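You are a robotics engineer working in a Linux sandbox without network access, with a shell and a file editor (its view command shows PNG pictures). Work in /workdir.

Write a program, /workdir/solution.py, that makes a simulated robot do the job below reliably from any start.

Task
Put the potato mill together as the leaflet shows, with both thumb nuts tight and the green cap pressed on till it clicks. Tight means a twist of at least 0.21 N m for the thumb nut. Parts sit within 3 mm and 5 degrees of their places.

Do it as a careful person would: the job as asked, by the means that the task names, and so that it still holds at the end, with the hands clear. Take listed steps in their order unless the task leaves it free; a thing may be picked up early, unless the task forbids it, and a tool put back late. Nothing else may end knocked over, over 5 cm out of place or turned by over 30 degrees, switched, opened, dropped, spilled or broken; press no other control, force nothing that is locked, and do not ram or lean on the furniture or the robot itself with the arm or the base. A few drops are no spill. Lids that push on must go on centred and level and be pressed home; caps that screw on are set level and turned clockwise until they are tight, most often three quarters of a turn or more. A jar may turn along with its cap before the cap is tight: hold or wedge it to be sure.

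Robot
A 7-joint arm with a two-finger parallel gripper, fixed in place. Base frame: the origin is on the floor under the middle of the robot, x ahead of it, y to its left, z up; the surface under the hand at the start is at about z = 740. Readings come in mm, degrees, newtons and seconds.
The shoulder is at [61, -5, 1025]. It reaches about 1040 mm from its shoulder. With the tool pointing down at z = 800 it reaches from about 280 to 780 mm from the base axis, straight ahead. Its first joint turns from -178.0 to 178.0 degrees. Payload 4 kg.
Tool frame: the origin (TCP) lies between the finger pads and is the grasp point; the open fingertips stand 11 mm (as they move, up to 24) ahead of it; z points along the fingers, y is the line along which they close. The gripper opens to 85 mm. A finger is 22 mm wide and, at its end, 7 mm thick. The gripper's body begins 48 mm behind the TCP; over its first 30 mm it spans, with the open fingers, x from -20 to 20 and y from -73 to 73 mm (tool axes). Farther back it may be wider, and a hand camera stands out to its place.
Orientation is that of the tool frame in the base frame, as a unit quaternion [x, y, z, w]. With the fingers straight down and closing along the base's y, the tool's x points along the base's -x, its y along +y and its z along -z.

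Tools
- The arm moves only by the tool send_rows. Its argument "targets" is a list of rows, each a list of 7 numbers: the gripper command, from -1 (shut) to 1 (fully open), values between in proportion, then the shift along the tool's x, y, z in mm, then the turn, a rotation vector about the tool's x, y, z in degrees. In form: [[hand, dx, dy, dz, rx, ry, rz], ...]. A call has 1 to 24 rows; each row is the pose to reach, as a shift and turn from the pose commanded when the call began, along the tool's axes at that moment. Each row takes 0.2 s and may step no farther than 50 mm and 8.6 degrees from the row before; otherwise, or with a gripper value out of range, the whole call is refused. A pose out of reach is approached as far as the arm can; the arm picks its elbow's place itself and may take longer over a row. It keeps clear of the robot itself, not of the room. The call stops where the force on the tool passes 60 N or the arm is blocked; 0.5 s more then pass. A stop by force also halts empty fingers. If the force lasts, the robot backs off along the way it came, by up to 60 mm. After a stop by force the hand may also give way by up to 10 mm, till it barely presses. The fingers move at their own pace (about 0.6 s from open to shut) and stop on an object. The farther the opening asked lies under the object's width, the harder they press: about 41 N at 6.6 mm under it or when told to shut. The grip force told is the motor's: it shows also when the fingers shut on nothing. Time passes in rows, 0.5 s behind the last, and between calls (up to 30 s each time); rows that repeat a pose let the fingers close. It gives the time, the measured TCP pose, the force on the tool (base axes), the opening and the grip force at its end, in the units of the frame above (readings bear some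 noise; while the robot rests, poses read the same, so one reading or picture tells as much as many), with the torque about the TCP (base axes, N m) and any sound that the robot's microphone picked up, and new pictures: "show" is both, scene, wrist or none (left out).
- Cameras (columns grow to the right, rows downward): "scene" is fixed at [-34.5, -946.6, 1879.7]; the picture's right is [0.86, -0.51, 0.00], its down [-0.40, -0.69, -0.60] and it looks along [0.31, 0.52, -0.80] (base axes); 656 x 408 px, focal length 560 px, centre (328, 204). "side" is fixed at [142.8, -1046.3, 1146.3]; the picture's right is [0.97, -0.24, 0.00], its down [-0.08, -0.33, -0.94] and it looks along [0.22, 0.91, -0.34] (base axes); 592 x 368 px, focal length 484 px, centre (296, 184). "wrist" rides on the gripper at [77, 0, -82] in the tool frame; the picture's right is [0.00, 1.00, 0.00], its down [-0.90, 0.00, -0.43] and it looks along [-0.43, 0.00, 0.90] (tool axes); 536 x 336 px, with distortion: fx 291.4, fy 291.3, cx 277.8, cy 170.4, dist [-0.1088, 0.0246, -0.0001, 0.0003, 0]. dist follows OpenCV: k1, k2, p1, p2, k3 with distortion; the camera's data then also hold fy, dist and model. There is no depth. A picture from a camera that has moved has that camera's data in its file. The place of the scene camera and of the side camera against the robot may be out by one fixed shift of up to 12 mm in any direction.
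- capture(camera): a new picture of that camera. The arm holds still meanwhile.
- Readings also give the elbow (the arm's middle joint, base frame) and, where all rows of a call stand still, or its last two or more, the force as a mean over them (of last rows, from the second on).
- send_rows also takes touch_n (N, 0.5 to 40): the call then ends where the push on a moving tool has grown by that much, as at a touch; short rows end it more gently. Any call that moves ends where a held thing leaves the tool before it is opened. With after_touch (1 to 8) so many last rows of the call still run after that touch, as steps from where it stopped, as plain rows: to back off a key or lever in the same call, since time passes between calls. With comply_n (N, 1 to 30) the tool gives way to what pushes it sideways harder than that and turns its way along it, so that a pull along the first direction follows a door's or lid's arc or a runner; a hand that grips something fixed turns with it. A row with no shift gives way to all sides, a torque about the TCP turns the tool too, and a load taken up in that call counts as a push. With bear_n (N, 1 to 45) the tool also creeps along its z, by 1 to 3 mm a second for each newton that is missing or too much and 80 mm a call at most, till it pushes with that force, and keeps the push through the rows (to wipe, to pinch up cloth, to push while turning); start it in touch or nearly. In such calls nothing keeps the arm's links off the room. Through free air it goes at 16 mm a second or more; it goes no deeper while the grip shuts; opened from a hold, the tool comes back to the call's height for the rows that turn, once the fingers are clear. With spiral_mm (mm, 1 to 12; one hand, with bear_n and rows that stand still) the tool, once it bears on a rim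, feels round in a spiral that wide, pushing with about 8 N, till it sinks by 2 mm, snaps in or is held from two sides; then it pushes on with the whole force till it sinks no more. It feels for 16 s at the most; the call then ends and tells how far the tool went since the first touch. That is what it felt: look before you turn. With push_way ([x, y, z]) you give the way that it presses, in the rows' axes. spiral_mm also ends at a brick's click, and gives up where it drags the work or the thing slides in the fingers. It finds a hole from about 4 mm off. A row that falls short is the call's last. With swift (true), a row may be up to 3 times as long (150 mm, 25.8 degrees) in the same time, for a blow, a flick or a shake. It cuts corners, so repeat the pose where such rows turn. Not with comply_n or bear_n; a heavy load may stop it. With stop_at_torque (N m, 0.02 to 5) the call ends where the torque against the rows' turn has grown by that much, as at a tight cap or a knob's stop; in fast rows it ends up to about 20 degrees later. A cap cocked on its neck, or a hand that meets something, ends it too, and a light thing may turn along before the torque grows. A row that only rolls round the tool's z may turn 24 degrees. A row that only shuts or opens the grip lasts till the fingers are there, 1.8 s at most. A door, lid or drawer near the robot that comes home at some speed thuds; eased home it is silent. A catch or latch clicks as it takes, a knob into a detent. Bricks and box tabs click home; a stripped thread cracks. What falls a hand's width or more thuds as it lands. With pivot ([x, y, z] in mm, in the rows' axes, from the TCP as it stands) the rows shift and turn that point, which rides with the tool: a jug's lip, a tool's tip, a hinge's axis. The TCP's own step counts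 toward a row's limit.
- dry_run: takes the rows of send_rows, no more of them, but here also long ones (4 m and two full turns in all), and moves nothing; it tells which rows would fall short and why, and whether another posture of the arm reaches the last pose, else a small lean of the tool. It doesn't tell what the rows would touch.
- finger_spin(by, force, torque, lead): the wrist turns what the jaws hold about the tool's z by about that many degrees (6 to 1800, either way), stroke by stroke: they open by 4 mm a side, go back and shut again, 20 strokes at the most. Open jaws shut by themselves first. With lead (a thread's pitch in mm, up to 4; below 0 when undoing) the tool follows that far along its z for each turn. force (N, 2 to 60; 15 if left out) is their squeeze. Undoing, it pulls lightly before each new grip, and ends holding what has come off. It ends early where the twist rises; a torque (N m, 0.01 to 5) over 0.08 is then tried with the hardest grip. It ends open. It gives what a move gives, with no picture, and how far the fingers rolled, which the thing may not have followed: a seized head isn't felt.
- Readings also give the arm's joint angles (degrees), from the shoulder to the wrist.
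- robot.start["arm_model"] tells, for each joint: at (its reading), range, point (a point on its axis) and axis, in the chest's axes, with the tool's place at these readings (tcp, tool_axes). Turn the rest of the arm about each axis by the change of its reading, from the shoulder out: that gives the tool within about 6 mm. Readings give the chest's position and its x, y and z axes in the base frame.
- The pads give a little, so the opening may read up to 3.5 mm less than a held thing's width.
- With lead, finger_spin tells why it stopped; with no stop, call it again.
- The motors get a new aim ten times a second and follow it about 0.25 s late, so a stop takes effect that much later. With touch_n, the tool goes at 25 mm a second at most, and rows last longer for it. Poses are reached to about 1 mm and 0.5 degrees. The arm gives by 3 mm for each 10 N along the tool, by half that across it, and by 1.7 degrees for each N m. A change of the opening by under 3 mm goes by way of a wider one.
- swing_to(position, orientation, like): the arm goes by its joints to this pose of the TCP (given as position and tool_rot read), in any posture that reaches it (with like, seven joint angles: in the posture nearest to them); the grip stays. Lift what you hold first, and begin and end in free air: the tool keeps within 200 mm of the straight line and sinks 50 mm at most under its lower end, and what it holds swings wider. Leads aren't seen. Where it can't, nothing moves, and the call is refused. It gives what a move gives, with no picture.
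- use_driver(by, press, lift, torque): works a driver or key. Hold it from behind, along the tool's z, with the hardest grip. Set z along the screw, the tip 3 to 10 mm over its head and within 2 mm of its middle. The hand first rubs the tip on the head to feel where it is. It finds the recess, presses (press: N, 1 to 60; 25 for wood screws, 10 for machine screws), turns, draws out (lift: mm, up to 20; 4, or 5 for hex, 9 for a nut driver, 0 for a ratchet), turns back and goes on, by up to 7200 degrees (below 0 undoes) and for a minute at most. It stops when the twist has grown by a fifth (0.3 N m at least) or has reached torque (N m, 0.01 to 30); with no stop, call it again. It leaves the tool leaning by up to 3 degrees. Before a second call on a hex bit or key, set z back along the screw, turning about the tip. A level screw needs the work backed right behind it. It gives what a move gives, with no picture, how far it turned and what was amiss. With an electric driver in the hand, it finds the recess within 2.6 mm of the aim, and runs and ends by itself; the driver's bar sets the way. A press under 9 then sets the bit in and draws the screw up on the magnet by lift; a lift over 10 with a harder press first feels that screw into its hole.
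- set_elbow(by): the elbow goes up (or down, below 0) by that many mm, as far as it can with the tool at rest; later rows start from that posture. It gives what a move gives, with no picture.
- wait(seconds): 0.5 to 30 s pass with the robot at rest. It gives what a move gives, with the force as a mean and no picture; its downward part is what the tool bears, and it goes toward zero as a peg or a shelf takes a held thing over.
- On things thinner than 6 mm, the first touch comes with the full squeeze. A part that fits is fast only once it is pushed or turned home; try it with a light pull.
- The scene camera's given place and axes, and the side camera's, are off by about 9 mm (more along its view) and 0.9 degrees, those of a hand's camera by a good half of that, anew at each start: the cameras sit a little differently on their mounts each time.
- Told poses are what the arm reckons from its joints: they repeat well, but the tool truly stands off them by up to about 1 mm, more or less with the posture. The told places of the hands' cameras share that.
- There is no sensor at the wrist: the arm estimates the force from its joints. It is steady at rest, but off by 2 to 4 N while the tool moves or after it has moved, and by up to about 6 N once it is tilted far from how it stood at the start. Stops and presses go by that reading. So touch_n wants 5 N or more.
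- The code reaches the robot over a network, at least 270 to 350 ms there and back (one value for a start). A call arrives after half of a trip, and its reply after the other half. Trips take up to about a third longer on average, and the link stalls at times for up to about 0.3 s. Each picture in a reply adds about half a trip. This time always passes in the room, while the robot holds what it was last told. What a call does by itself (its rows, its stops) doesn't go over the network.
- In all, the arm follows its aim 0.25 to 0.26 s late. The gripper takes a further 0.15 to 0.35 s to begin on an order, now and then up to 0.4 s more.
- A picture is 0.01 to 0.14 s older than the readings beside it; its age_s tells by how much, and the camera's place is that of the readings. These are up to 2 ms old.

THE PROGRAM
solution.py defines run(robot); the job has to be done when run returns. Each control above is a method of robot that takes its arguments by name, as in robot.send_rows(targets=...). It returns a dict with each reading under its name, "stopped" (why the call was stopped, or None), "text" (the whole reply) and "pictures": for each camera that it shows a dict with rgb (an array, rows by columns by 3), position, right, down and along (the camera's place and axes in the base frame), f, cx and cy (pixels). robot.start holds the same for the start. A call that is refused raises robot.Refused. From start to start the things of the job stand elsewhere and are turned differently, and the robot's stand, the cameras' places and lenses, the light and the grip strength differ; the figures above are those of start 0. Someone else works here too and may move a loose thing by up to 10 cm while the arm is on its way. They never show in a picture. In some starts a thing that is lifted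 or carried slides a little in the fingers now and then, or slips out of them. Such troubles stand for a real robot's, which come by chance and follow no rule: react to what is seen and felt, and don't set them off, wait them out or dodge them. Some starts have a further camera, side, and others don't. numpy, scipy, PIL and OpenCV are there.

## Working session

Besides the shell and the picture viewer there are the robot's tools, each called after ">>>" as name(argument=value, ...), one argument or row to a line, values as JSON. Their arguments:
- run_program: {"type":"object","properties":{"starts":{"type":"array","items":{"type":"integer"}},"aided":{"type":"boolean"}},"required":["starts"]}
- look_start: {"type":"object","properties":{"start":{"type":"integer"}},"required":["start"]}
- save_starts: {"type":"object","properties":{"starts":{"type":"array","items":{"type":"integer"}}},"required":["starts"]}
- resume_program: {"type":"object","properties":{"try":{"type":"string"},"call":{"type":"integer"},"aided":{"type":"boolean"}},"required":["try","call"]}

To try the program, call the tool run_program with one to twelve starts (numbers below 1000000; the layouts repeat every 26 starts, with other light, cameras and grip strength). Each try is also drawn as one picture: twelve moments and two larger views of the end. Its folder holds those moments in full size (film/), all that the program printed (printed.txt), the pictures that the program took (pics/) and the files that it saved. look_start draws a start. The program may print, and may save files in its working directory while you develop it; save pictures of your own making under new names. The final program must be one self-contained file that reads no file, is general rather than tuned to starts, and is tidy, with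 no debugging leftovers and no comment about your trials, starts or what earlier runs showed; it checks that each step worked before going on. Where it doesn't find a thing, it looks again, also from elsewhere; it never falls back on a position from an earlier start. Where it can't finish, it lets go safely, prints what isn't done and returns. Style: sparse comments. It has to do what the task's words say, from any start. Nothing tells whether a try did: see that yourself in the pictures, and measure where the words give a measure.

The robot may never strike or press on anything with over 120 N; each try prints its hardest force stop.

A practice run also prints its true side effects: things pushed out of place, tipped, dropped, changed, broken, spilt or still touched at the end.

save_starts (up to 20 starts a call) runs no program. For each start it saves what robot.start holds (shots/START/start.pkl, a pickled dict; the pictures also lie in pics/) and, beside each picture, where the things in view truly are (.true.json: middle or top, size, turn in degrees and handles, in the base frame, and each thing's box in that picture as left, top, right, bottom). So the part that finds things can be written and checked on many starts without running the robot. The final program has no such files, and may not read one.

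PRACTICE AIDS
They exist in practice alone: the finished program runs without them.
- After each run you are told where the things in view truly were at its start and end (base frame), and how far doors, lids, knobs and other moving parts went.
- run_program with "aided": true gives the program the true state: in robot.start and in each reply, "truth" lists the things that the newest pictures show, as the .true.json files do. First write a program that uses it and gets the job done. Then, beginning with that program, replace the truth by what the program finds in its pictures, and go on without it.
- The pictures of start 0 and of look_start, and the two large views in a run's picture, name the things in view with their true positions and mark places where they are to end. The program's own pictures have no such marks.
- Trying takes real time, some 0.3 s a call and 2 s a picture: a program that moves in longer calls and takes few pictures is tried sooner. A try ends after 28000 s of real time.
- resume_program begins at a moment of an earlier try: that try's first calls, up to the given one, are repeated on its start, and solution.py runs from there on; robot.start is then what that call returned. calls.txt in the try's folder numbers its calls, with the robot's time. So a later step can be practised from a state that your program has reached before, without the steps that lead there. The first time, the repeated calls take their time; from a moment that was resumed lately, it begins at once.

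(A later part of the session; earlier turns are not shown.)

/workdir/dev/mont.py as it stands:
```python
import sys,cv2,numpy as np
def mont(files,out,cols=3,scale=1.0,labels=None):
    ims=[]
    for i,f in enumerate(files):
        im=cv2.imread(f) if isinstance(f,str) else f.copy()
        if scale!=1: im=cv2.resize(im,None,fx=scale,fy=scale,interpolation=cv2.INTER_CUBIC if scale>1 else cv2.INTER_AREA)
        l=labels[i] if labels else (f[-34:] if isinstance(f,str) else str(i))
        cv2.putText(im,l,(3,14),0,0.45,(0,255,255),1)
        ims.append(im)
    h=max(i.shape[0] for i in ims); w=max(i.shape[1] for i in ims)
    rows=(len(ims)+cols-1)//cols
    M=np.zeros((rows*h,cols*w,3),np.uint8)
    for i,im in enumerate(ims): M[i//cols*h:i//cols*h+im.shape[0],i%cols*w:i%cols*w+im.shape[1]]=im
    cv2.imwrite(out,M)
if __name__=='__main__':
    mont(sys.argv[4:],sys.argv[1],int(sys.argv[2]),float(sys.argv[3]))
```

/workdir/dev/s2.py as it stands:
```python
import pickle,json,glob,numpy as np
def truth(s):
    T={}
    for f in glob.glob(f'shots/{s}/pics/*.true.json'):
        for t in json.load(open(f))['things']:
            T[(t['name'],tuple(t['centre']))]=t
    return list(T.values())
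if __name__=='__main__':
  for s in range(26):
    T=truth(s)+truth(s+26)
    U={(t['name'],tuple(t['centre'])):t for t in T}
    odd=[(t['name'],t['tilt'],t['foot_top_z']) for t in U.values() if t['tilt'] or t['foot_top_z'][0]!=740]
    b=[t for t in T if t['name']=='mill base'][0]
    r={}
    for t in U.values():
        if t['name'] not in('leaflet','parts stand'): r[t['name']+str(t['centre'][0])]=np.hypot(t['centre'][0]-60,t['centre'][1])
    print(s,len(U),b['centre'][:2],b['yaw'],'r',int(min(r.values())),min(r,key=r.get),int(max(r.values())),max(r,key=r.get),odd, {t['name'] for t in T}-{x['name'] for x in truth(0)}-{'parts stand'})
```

View /workdir/view/a.png

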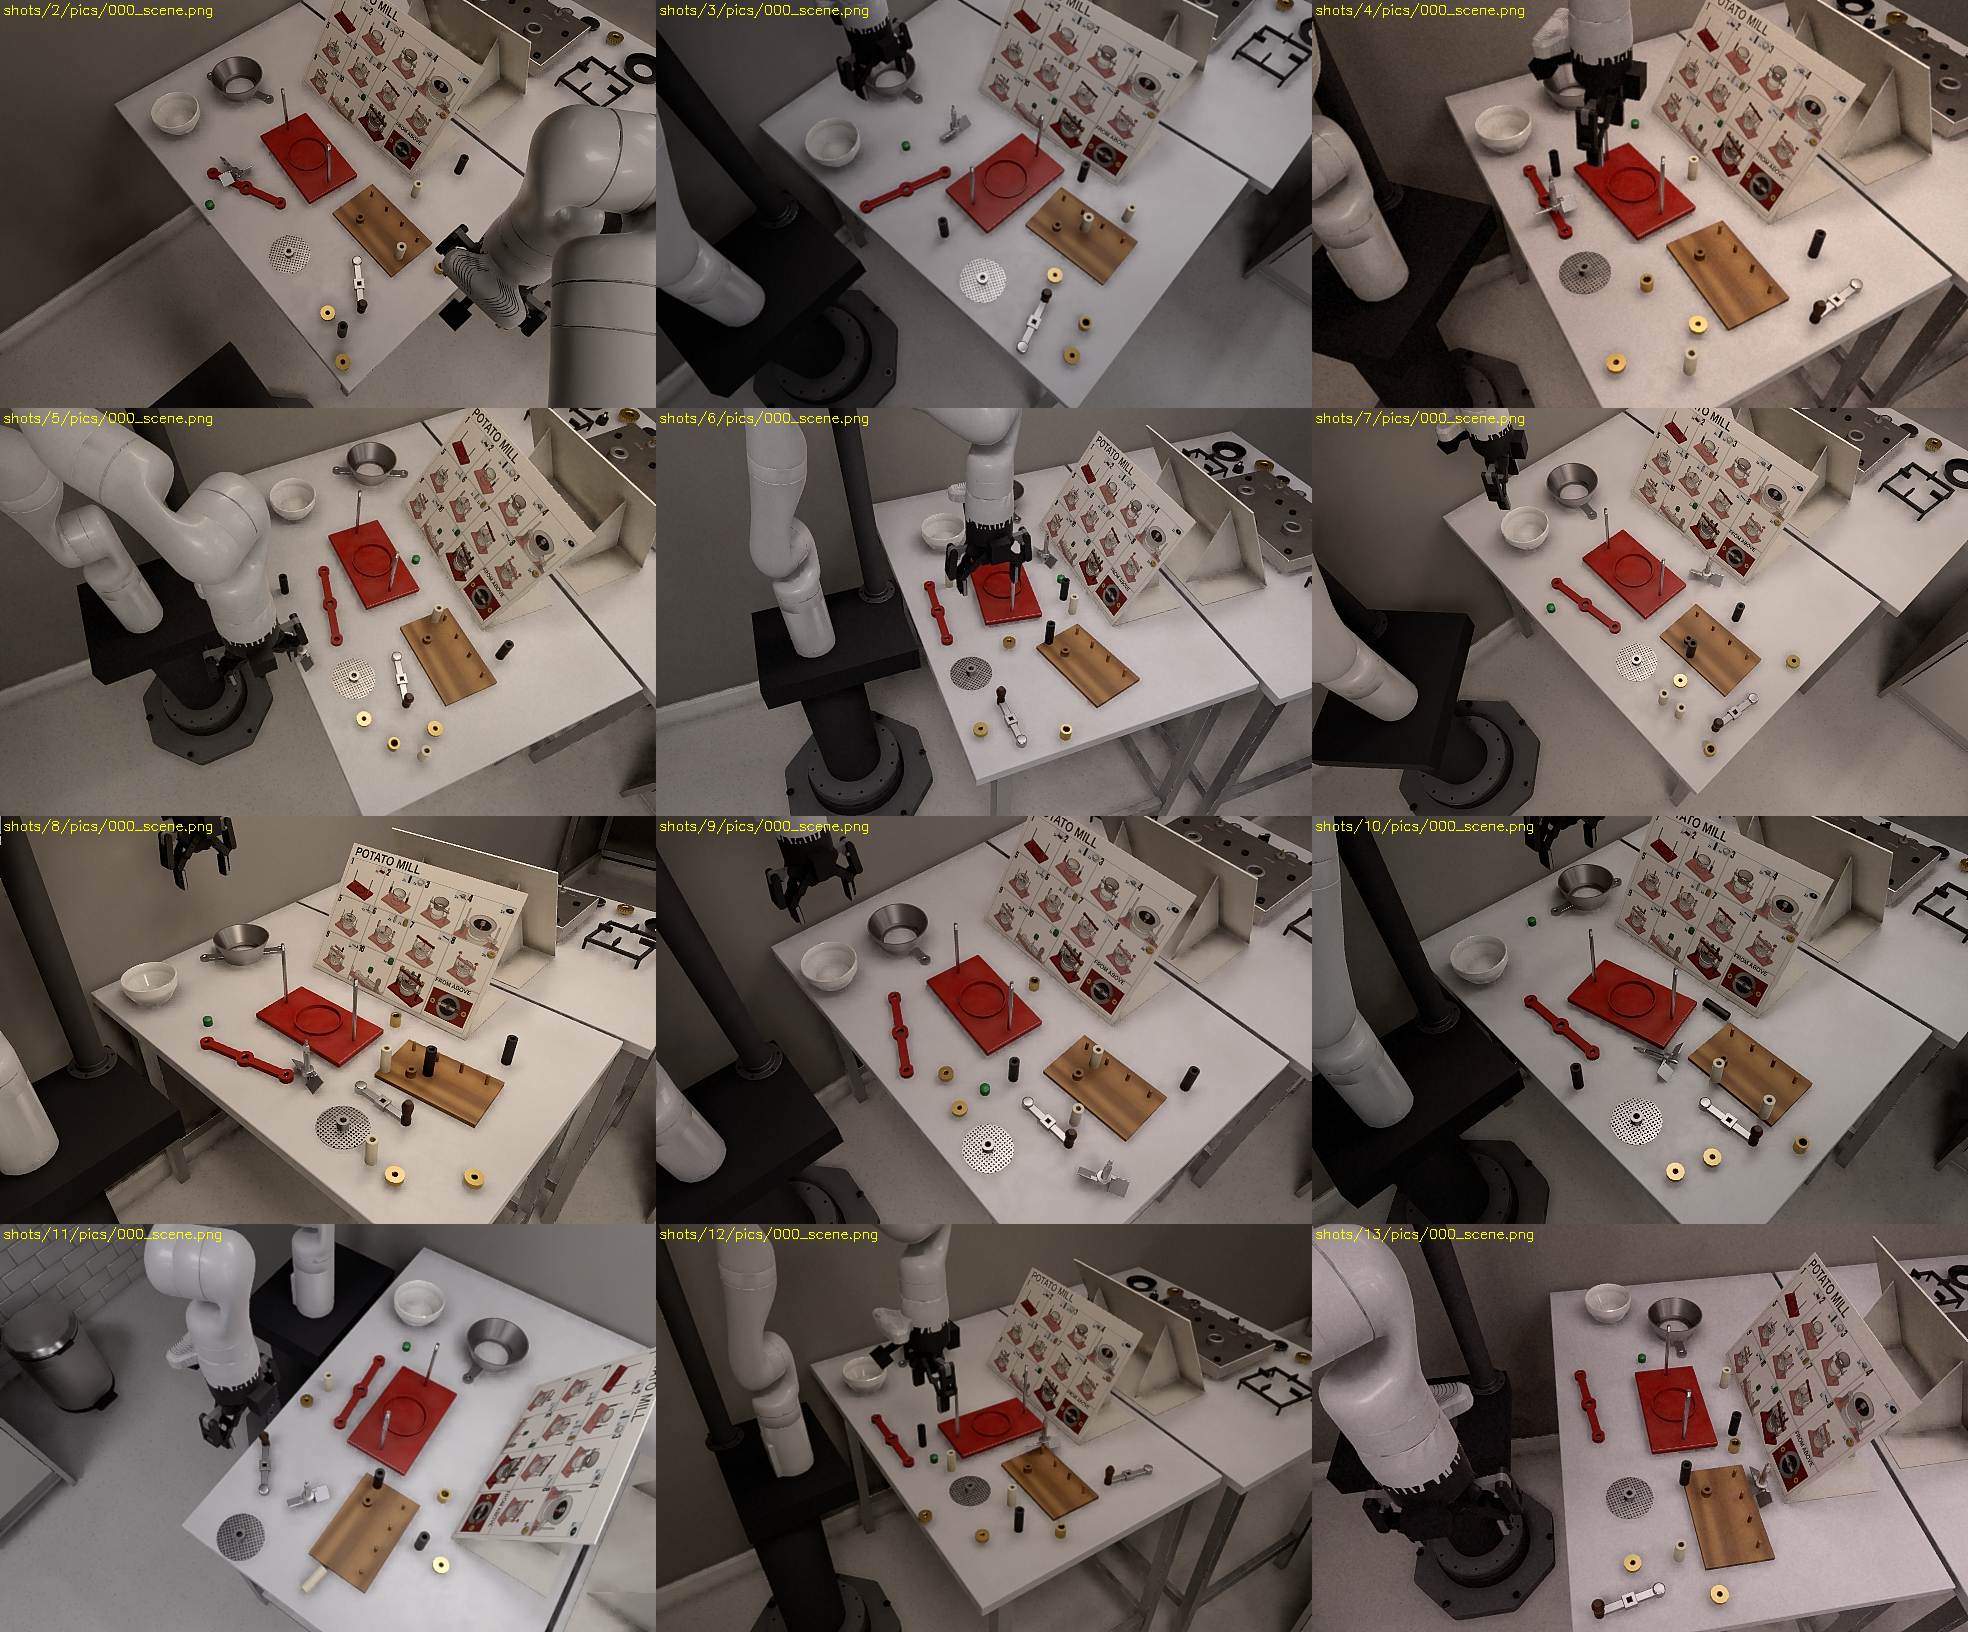

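View /workdir/view/b.png

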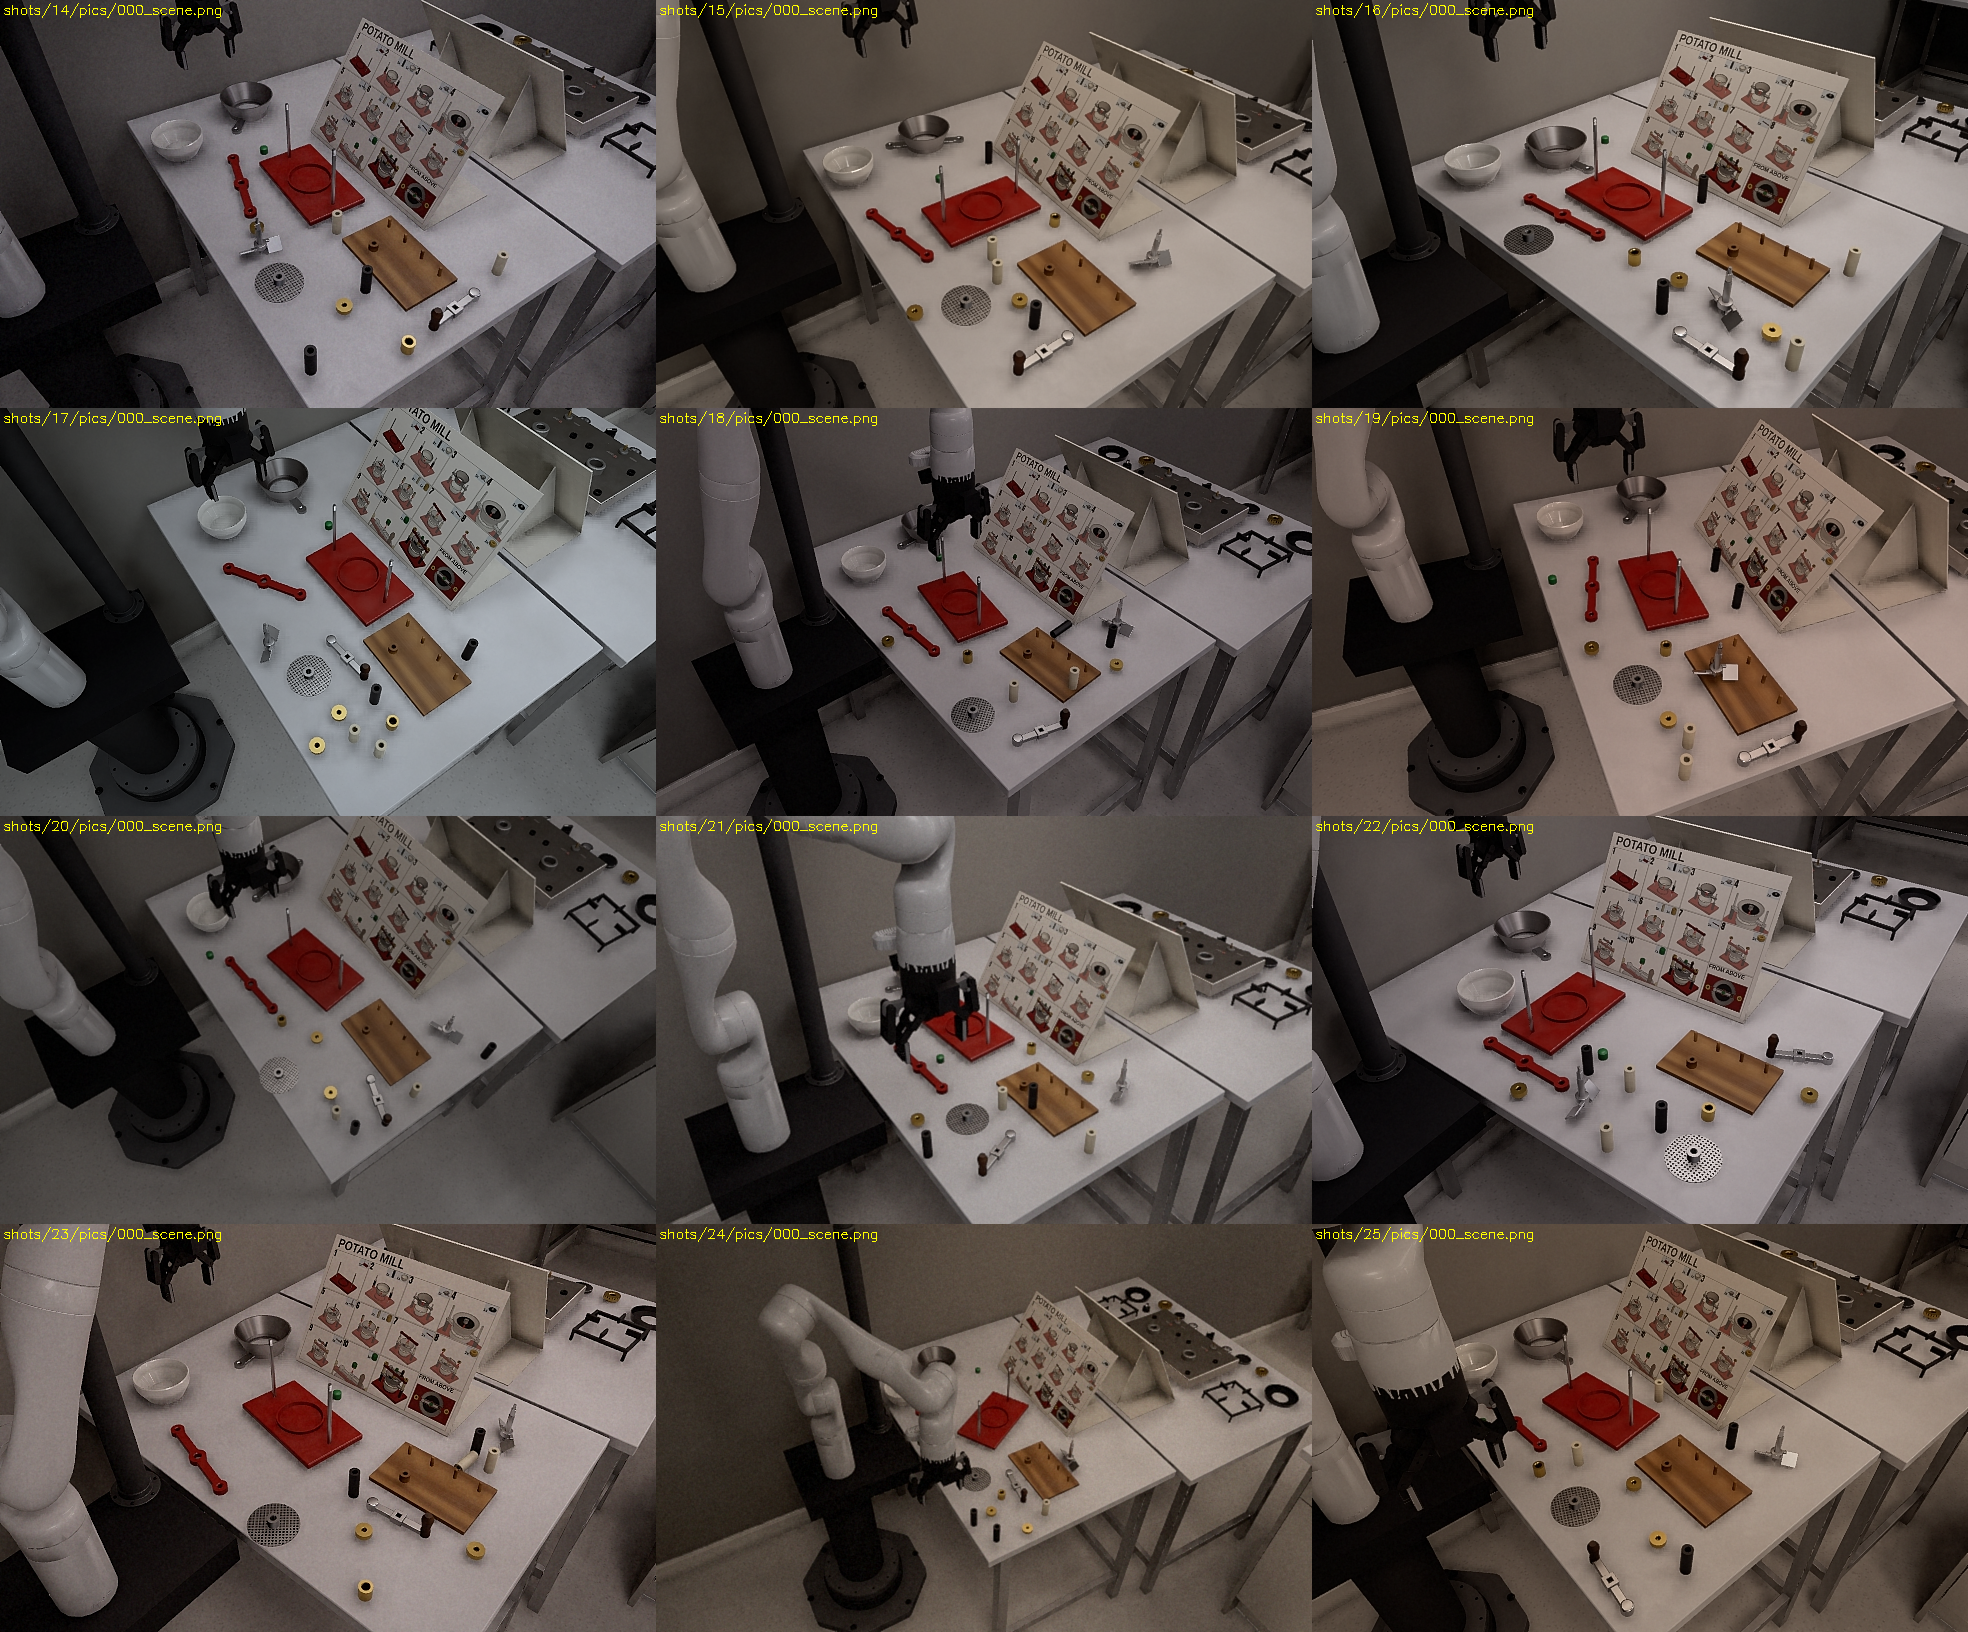

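```bash
cd /workdir; cat > dev/base0.py <<'E'
import numpy as np, cv2, pickle, os, sys, time
from scipy.spatial.transform import Rotation as Rot
CAM=np.array([77.,0,-82])
def Rz(a): return Rot.from_euler('z',a,degrees=True).as_matrix()
def Ry(a): return Rot.from_euler('y',a,degrees=True).as_matrix()
def Rx(a): return Rot.from_euler('x',a,degrees=True).as_matrix()
DOWN=np.diag([-1.,1,-1])
class Arm:
    def __init__(s,robot):
        s.r=robot; s.g=1.0; s.take(robot.start); s.n=0
    def take(s,o):
        s.o=o; s.p=np.array(o['position'],float); s.R=Rot.from_quat(o['tool_rot']).as_matrix(); return o
    def go(s,p,R=None,g=None,step=45,**kw):
        if g is not None: s.g=g
        R=s.R if R is None else R
        while True:
            d=s.R.T@(np.array(p,float)-s.p); w=np.degrees(Rot.from_matrix(s.R.T@R).as_rotvec())
            n=max(1,int(np.ceil(max(np.linalg.norm(d)/step,np.linalg.norm(w)/8))))
            rows=[[s.g,*(d*k/n),*(w*k/n)] for k in range(1,min(n,24)+1)]
            o=s.take(s.r.send_rows(targets=np.array(rows).tolist(),**kw))
            if n<=24 or o['stopped']: return o
    def shot(s,name):
        o=s.r.capture(camera='wrist')
        pickle.dump({k:v for k,v in o.items()},open(name+'.pkl','wb'))
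        cv2.imwrite(name+'.png',o['pictures']['wrist']['rgb'][:,:,::-1])
        return o
E
cat dev/base0.py > solution.py; cat >> solution.py <<'E'
def run(robot):
    print(os.getcwd(), sys.version, [x for x in dir(robot) if not x.startswith('_')])
    a=Arm(robot)
    a.go([480,-140,1050])
    R=Rz(2)@Ry(-30)@DOWN
    along=R@np.array([-0.43,0,0.9026])
    c=np.array([700,-142,873.]); up=Rz(2)@np.array([0.56,0,0.83]); lat=Rz(2)@np.array([0,1.,0])
    o=a.go(c-along*330-R@CAM,R); print(o['text']); o=a.shot('all'); print(o['text'],o.keys())
    for i,u in enumerate([85,-5,-90]):
        for j,l in enumerate([150,50,-50,-150][::1 if i%2==0 else -1]):
            t=c+up*u+lat*l
            o=a.go(t-along*(150 if i<2 else 165)-R@CAM,R)
            print(i,l,o['stopped'],a.p)
            a.shot(f'leaf_{i}_{l}')
E
```

```text
(no output)
```

>>> run_program(
  starts=[0],
  aided=true,
)

```text
start 0: the program ran to its end; ended at 29 s after 27 calls; force stops 0; side effects: none; picture: runs/004_start0/film.png
truly, at the start (base frame, mm): mill base middle [440.0, -166.0, 821.0], turned -85.0 degrees; catch bowl middle [285.0, 186.0, 766.0], turned -26.0 degrees; mill hopper middle [505.0, 189.0, 766.0], turned -161.0 degrees; sieve disc middle [246.0, -359.0, 749.0], turned 101.0 degrees; paddle spindle middle [222.0, -105.0, 788.0], turned 73.0 degrees; brass collar middle [418.0, -561.0, 752.0], turned -116.0 degrees; black sleeve middle [570.0, -433.0, 770.0], turned -127.0 degrees; cream sleeve middle [572.0, -205.0, 766.0], turned -85.0 degrees; black sleeve middle [331.0, -244.0, 770.0], turned -90.0 degrees; cream sleeve middle [555.0, -277.0, 766.0], turned 80.0 degrees; bridge bar middle [279.0, -95.0, 746.0], turned -89.0 degrees; mill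 crank middle [313.0, -484.0, 765.0], turned -156.0 degrees; thumb nut middle [339.0, -552.0, 747.0], turned -86.0 degrees; thumb nut middle [588.0, -518.0, 747.0], turned 164.0 degrees; end cap middle [375.0, -381.0, 749.0], turned 49.0 degrees; leaflet middle [709.0, -142.0, 873.0], turned -88.0 degrees
truly, at the end (base frame, mm): mill base middle [440.0, -166.0, 821.0], turned -85.0 degrees; catch bowl middle [285.0, 186.0, 766.0], turned -26.0 degrees; mill hopper middle [505.0, 189.0, 766.0], turned -161.0 degrees; sieve disc middle [246.0, -359.0, 749.0], turned 101.0 degrees; paddle spindle middle [222.0, -105.0, 788.0], turned 73.0 degrees; brass collar middle [418.0, -561.0, 752.0], turned -116.0 degrees; black sleeve middle [570.0, -433.0, 770.0], turned -127.0 degrees; cream sleeve middle [572.0, -205.0, 766.0], turned -85.0 degrees; black sleeve middle [331.0, -244.0, 770.0], turned -90.0 degrees; cream sleeve middle [555.0, -277.0, 766.0], turned 80.0 degrees; bridge bar middle [279.0, -95.0, 746.0], turned -89.0 degrees; mill crank middle [313.0, -484.0, 765.0], turned -156.0 degrees; thumb nut middle [339.0, -552.0, 747.0], turned -86.0 degrees; thumb nut middle [588.0, -518.0, 747.0], turned 164.0 degrees; end cap middle [375.0, -381.0, 749.0], turned 49.0 degrees; leaflet middle [709.0, -142.0, 873.0], turned -88.0 degrees
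/workdir/runs/004_start0 3.13.15 (main, Aug  5 2026, 12:25:43) [GCC 15.3.0] ['Refused', 'start']
time_s: 2.7
position: [536.4, -147.5, 1027.7]
tool_rot: [-0.017, 0.967, 0.004, 0.254]
force: [1.1, 2.6, 0.1]
wrist_torque: [-0.02, 0.41, -0.22]
gripper_width: 85.0
gripper_force: 0.0
joint angles: [7.8, 11.9, 40.2, 107.1, -34.6, 43.0, -126.5]
elbow: [151.0, 4.8, 1436.0]
joints allow a turn about the tool's z of: [70.0, -320.0]
chest position: [-0.0, -0.1, 1024.9]
chest axes: [[1.0, 0.0, 0.0], [0.0, 1.0, 0.0], [0.0, 0.0, 1.0]]
taken dict_keys(['stopped', 'text', 'taken', 'truth', 'pictures'])
0 150 None [726.8   7.8 997.2]
0 50 None [729.5 -90.4 996.3]
0 -50 None [ 733.5 -189.4  996.4]
0 -150 None [ 737.2 -291.6  996.1]
1 -150 None [ 686.3 -292.3  921.1]
1 -50 None [ 682.8 -194.   921.7]
1 50 None [679.7 -92.1 922.1]
1 150 None [676.7   7.2 921.5]
2 150 None [616.1   6.  859.4]
2 50 None [619.2 -95.4 858.6]
2 -50 None [ 623.6 -194.8  860.7]
2 -150 None [ 627.  -294.5  859.3]
```

```bash
cd /workdir; ls runs/004_start0 runs/004_start0/pics | head -60; python - <<'E'
import cv2,sys
sys.path.insert(0,'dev')
from mont import mont
for i in range(3):
    ims=[cv2.rotate(cv2.imread(f'runs/004_start0/leaf_{i}_{l}.png'),cv2.ROTATE_180)[0:336,100:440] for l in (150,50,-50,-150)]
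    mont(ims,f'view/l{i}.png',2,2.2)
cv2.imwrite('view/a.png',cv2.resize(cv2.rotate(cv2.imread('runs/004_start0/all.png'),cv2.ROTATE_180),None,fx=2.5,fy=2.5,interpolation=cv2.INTER_CUBIC))
E
```

```text
runs/004_start0:
all.pkl
all.png
calls.txt
film
film.png
leaf_0_-150.pkl
leaf_0_-150.png
leaf_0_-50.pkl
leaf_0_-50.png
leaf_0_150.pkl
leaf_0_150.png
leaf_0_50.pkl
leaf_0_50.png
leaf_1_-150.pkl
leaf_1_-150.png
leaf_1_-50.pkl
leaf_1_-50.png
leaf_1_150.pkl
leaf_1_150.png
leaf_1_50.pkl
leaf_1_50.png
leaf_2_-150.pkl
leaf_2_-150.png
leaf_2_-50.pkl
leaf_2_-50.png
leaf_2_150.pkl
leaf_2_150.png
leaf_2_50.pkl
leaf_2_50.png
pics
printed.txt
solution.py

runs/004_start0/pics:
000_scene.json
000_scene.png
000_side.json
000_side.png
000_wrist.json
000_wrist.png
003_wrist.json
003_wrist.png
006_wrist.json
006_wrist.png
008_wrist.json
008_wrist.png
010_wrist.json
010_wrist.png
013_wrist.json
013_wrist.png
015_wrist.json
015_wrist.png
017_wrist.json
017_wrist.png
020_wrist.json
020_wrist.png
022_wrist.json
022_wrist.png
024_wrist.json
```

View /workdir/view/a.png

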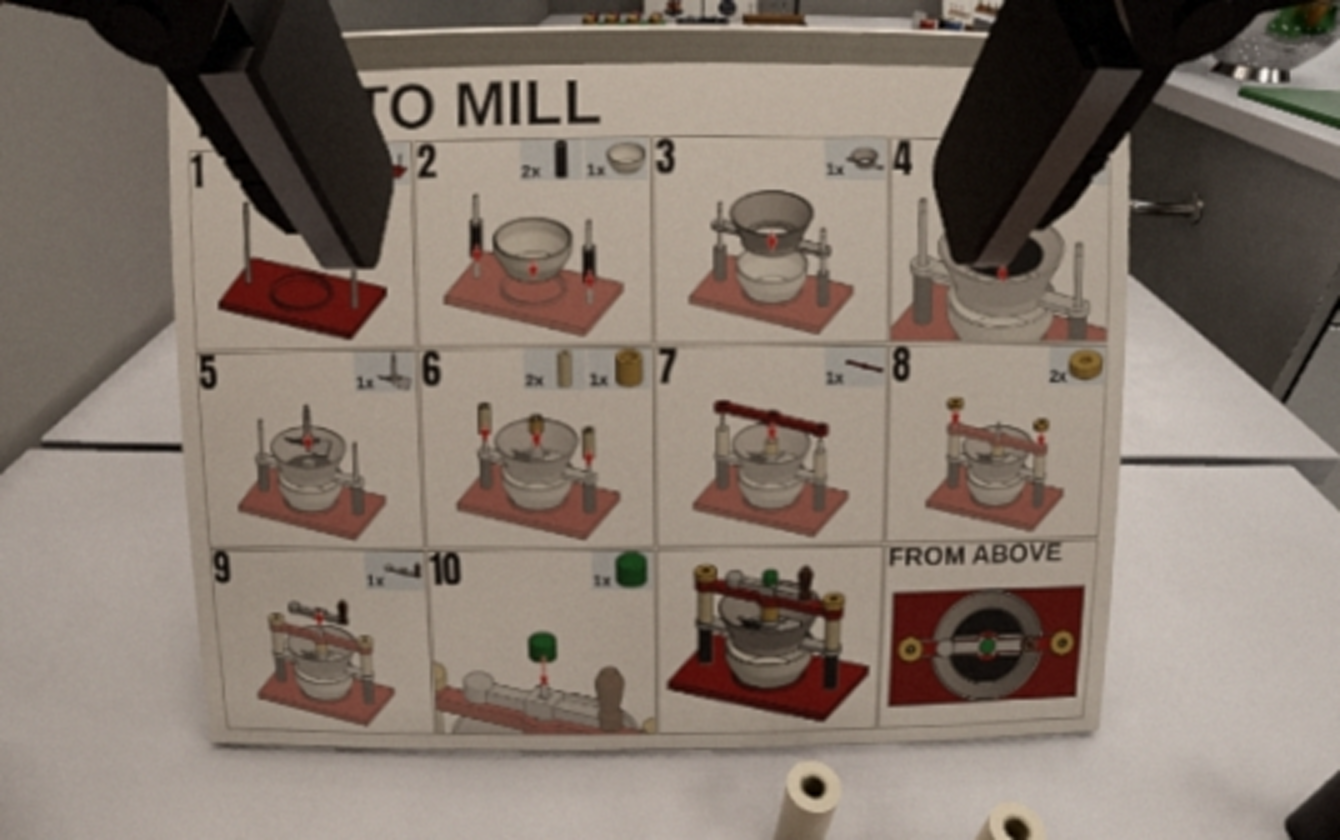

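View /workdir/view/l0.png

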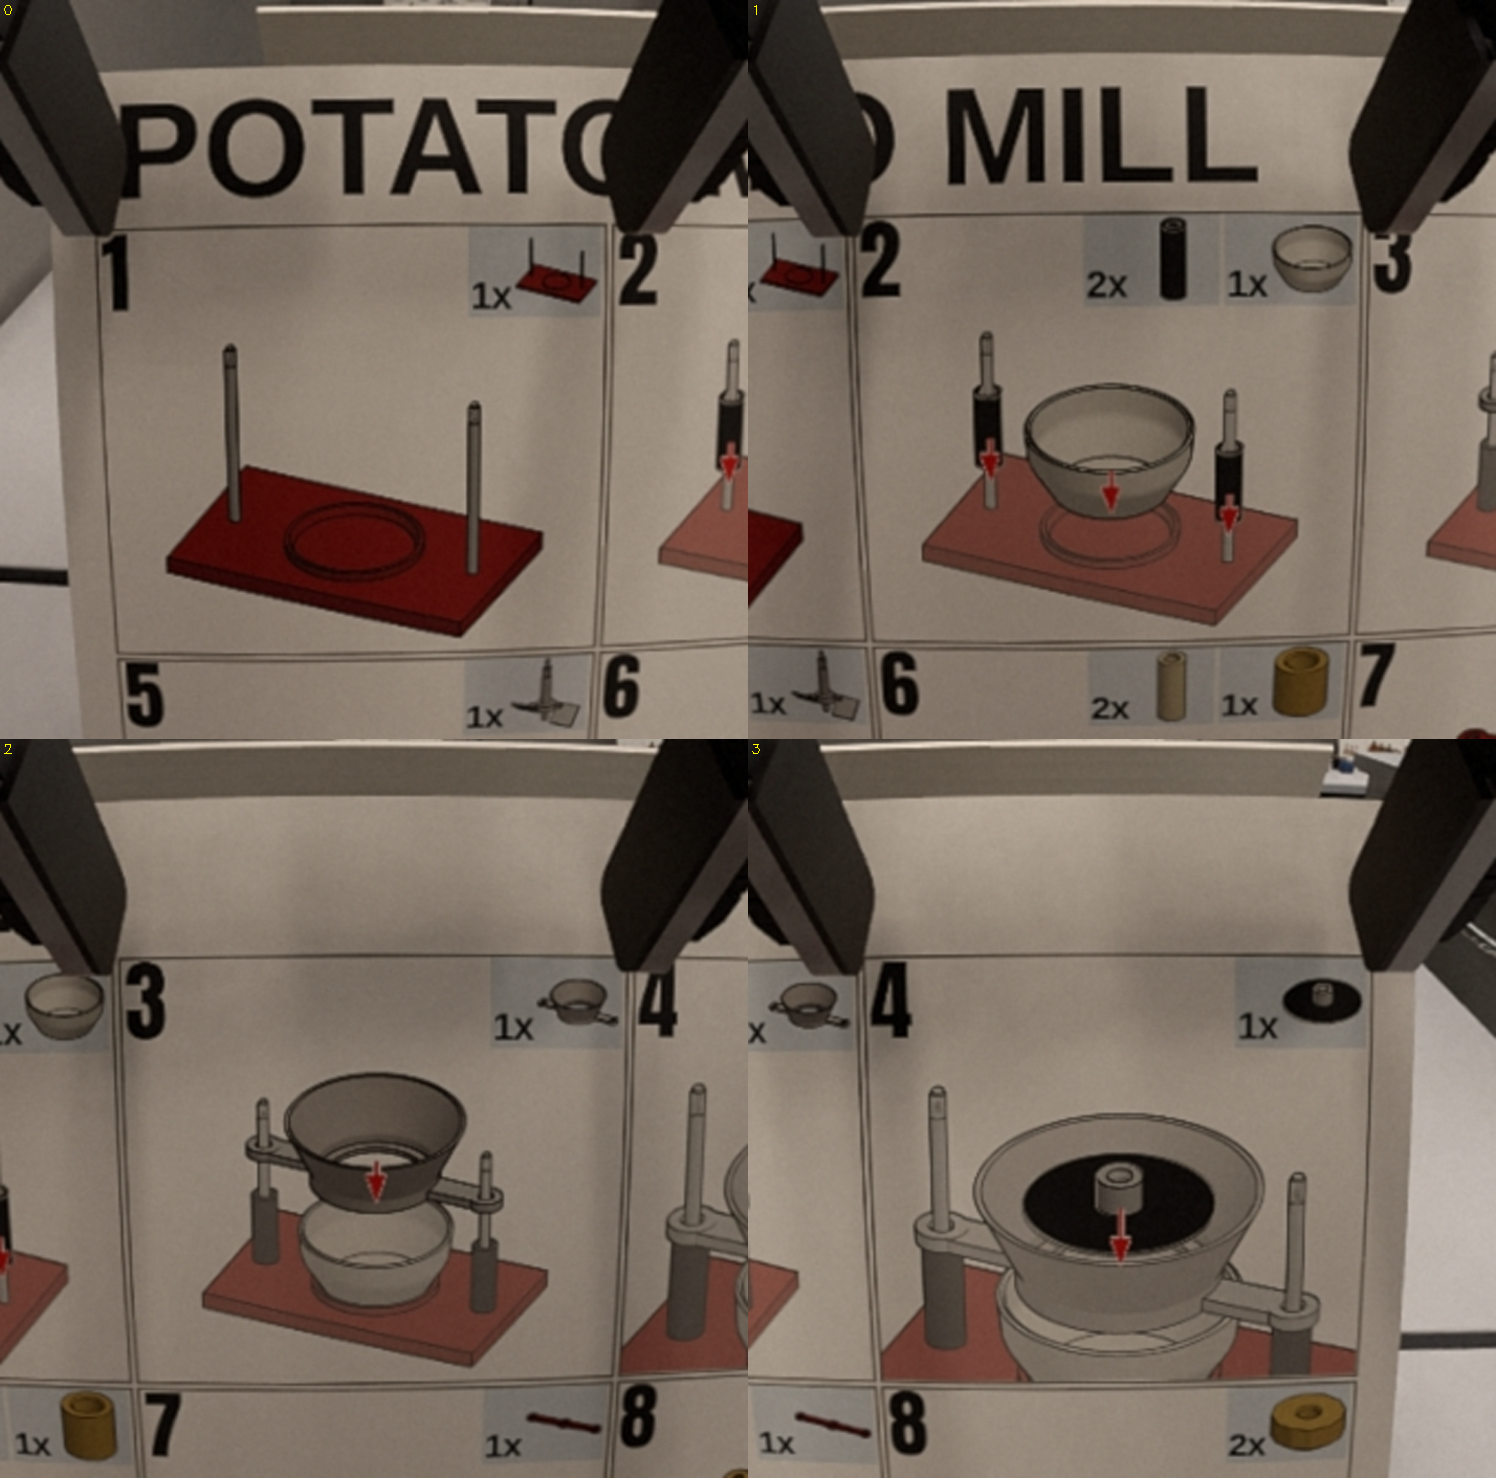

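View /workdir/view/l1.png

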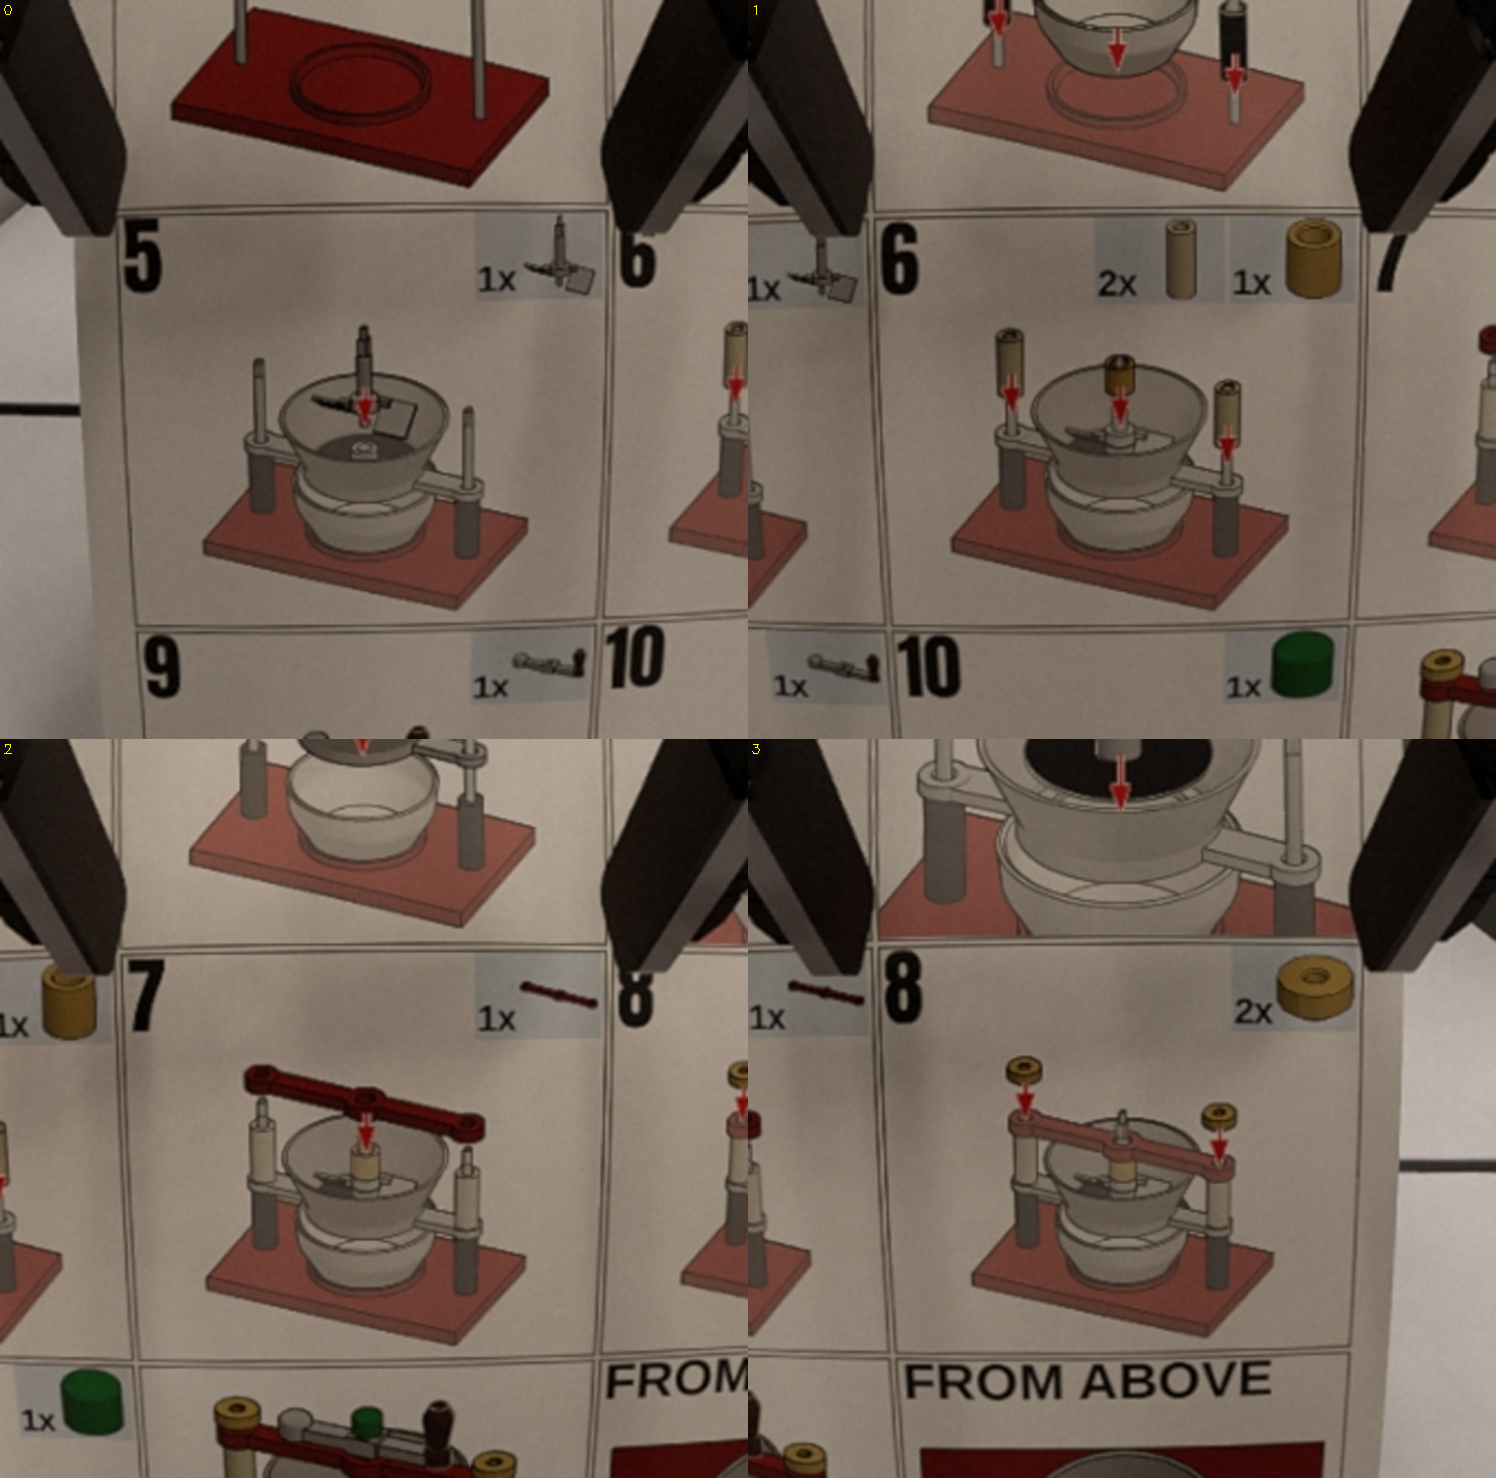

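View /workdir/view/l2.png

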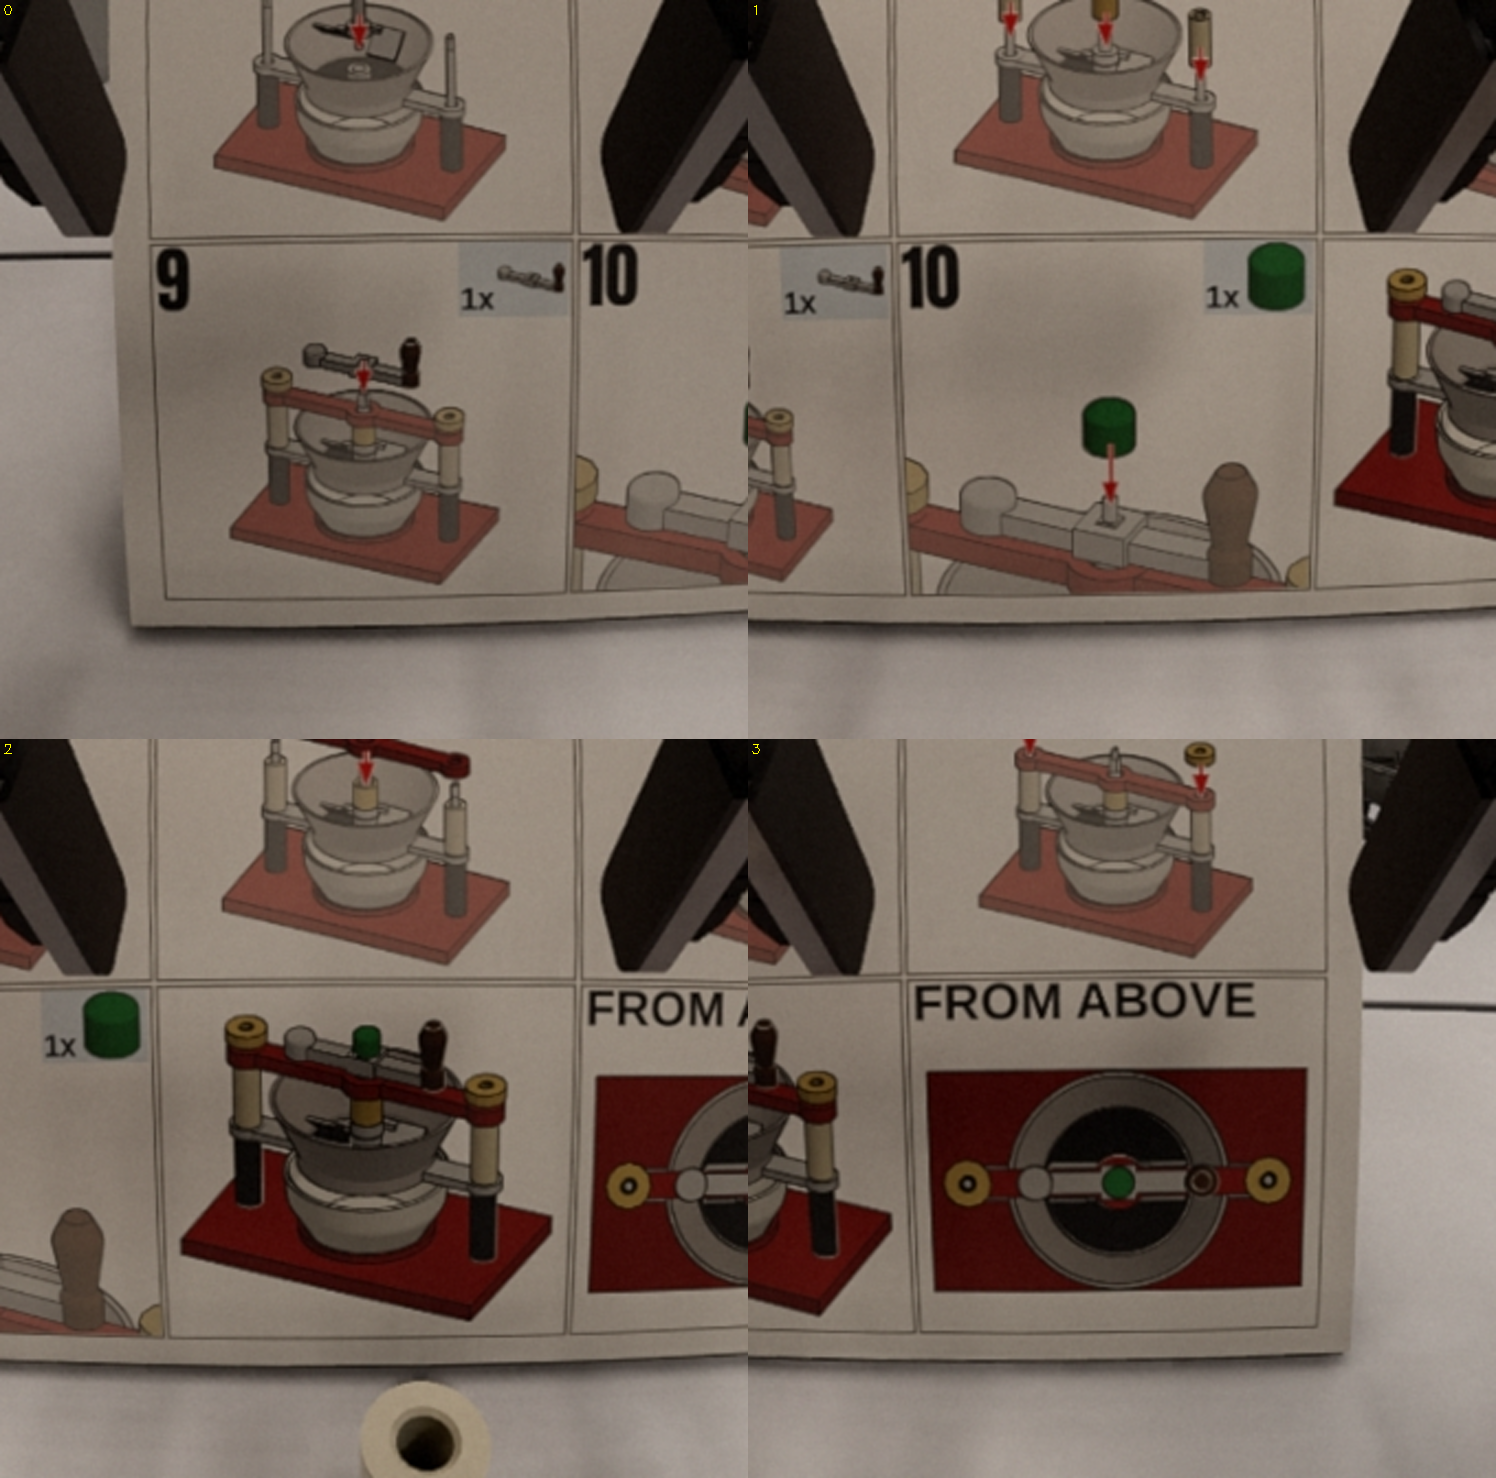

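```bash
cd /workdir
cat dev/base0.py > solution.py; cat >> solution.py <<'E'
def run(robot):
    a=Arm(robot); t0=time.time()
    T={}
    for t in robot.start['truth']['things'] if isinstance(robot.start['truth'],dict) else robot.start['truth']: T.setdefault(t['name'],t)
    print(robot.start['truth'] if len(str(robot.start['truth']))<300 else str(robot.start['truth'])[:600])
    a.go([480,-140,1000])
    def view(name,c,yaws,h,offs=(20,)):
        c=np.array(c,float)
        for y in yaws:
          for off in offs:
            R=Rz(y)@DOWN
            p=np.array([c[0],c[1],h])+R@np.array([-off,0,0])
            if np.linalg.norm(p[:2]-a.p[:2])>120:
                a.go([a.p[0],a.p[1],max(a.p[2],960)]); a.go([p[0],p[1],960],R)
            o=a.go(p,R); a.go(p,R)
            print(name,y,o['stopped'],a.p-p,o['joint angles'])
            a.shot(f'{name}_{y}_{off}')
    view('base',[440,-166,0],(0,-60,-120,60),1000,(0,))
    view('post',[440+8,-166-92,0],(0,-90,-150),935,(10,60))
    view('hopper',[505,189,0],(60,0,-60),860,(10,60))
    view('bowl',[285,186,0],(60,0),860,(10,60))
    view('bridge',[279,-95,0],(0,-90),870,(10,60))
    view('spindle',[222,-105,0],(-17,-60,-107,-150),870,(-20,30))
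    view('sieve',[246,-359,0],(-60,),800,(10,60))
    view('cap',[375,-381,0],(-60,),810,(10,60))
    view('crank',[313,-484,0],(-66,-156),820,(10,60))
    view('nut',[339,-552,0],(-66,),810,(10,60))
    view('collar',[418,-561,0],(-66,),800,(10,60))
    view('black',[570,-433,0],(-40,),830,(10,60))
    view('cream',[555,-277,0],(-0,),930,(10,60))
    view('stand',[477,-415,0],(-0,),870,(10,60))
    print(time.time()-t0)
E
```

```text
(no output)
```

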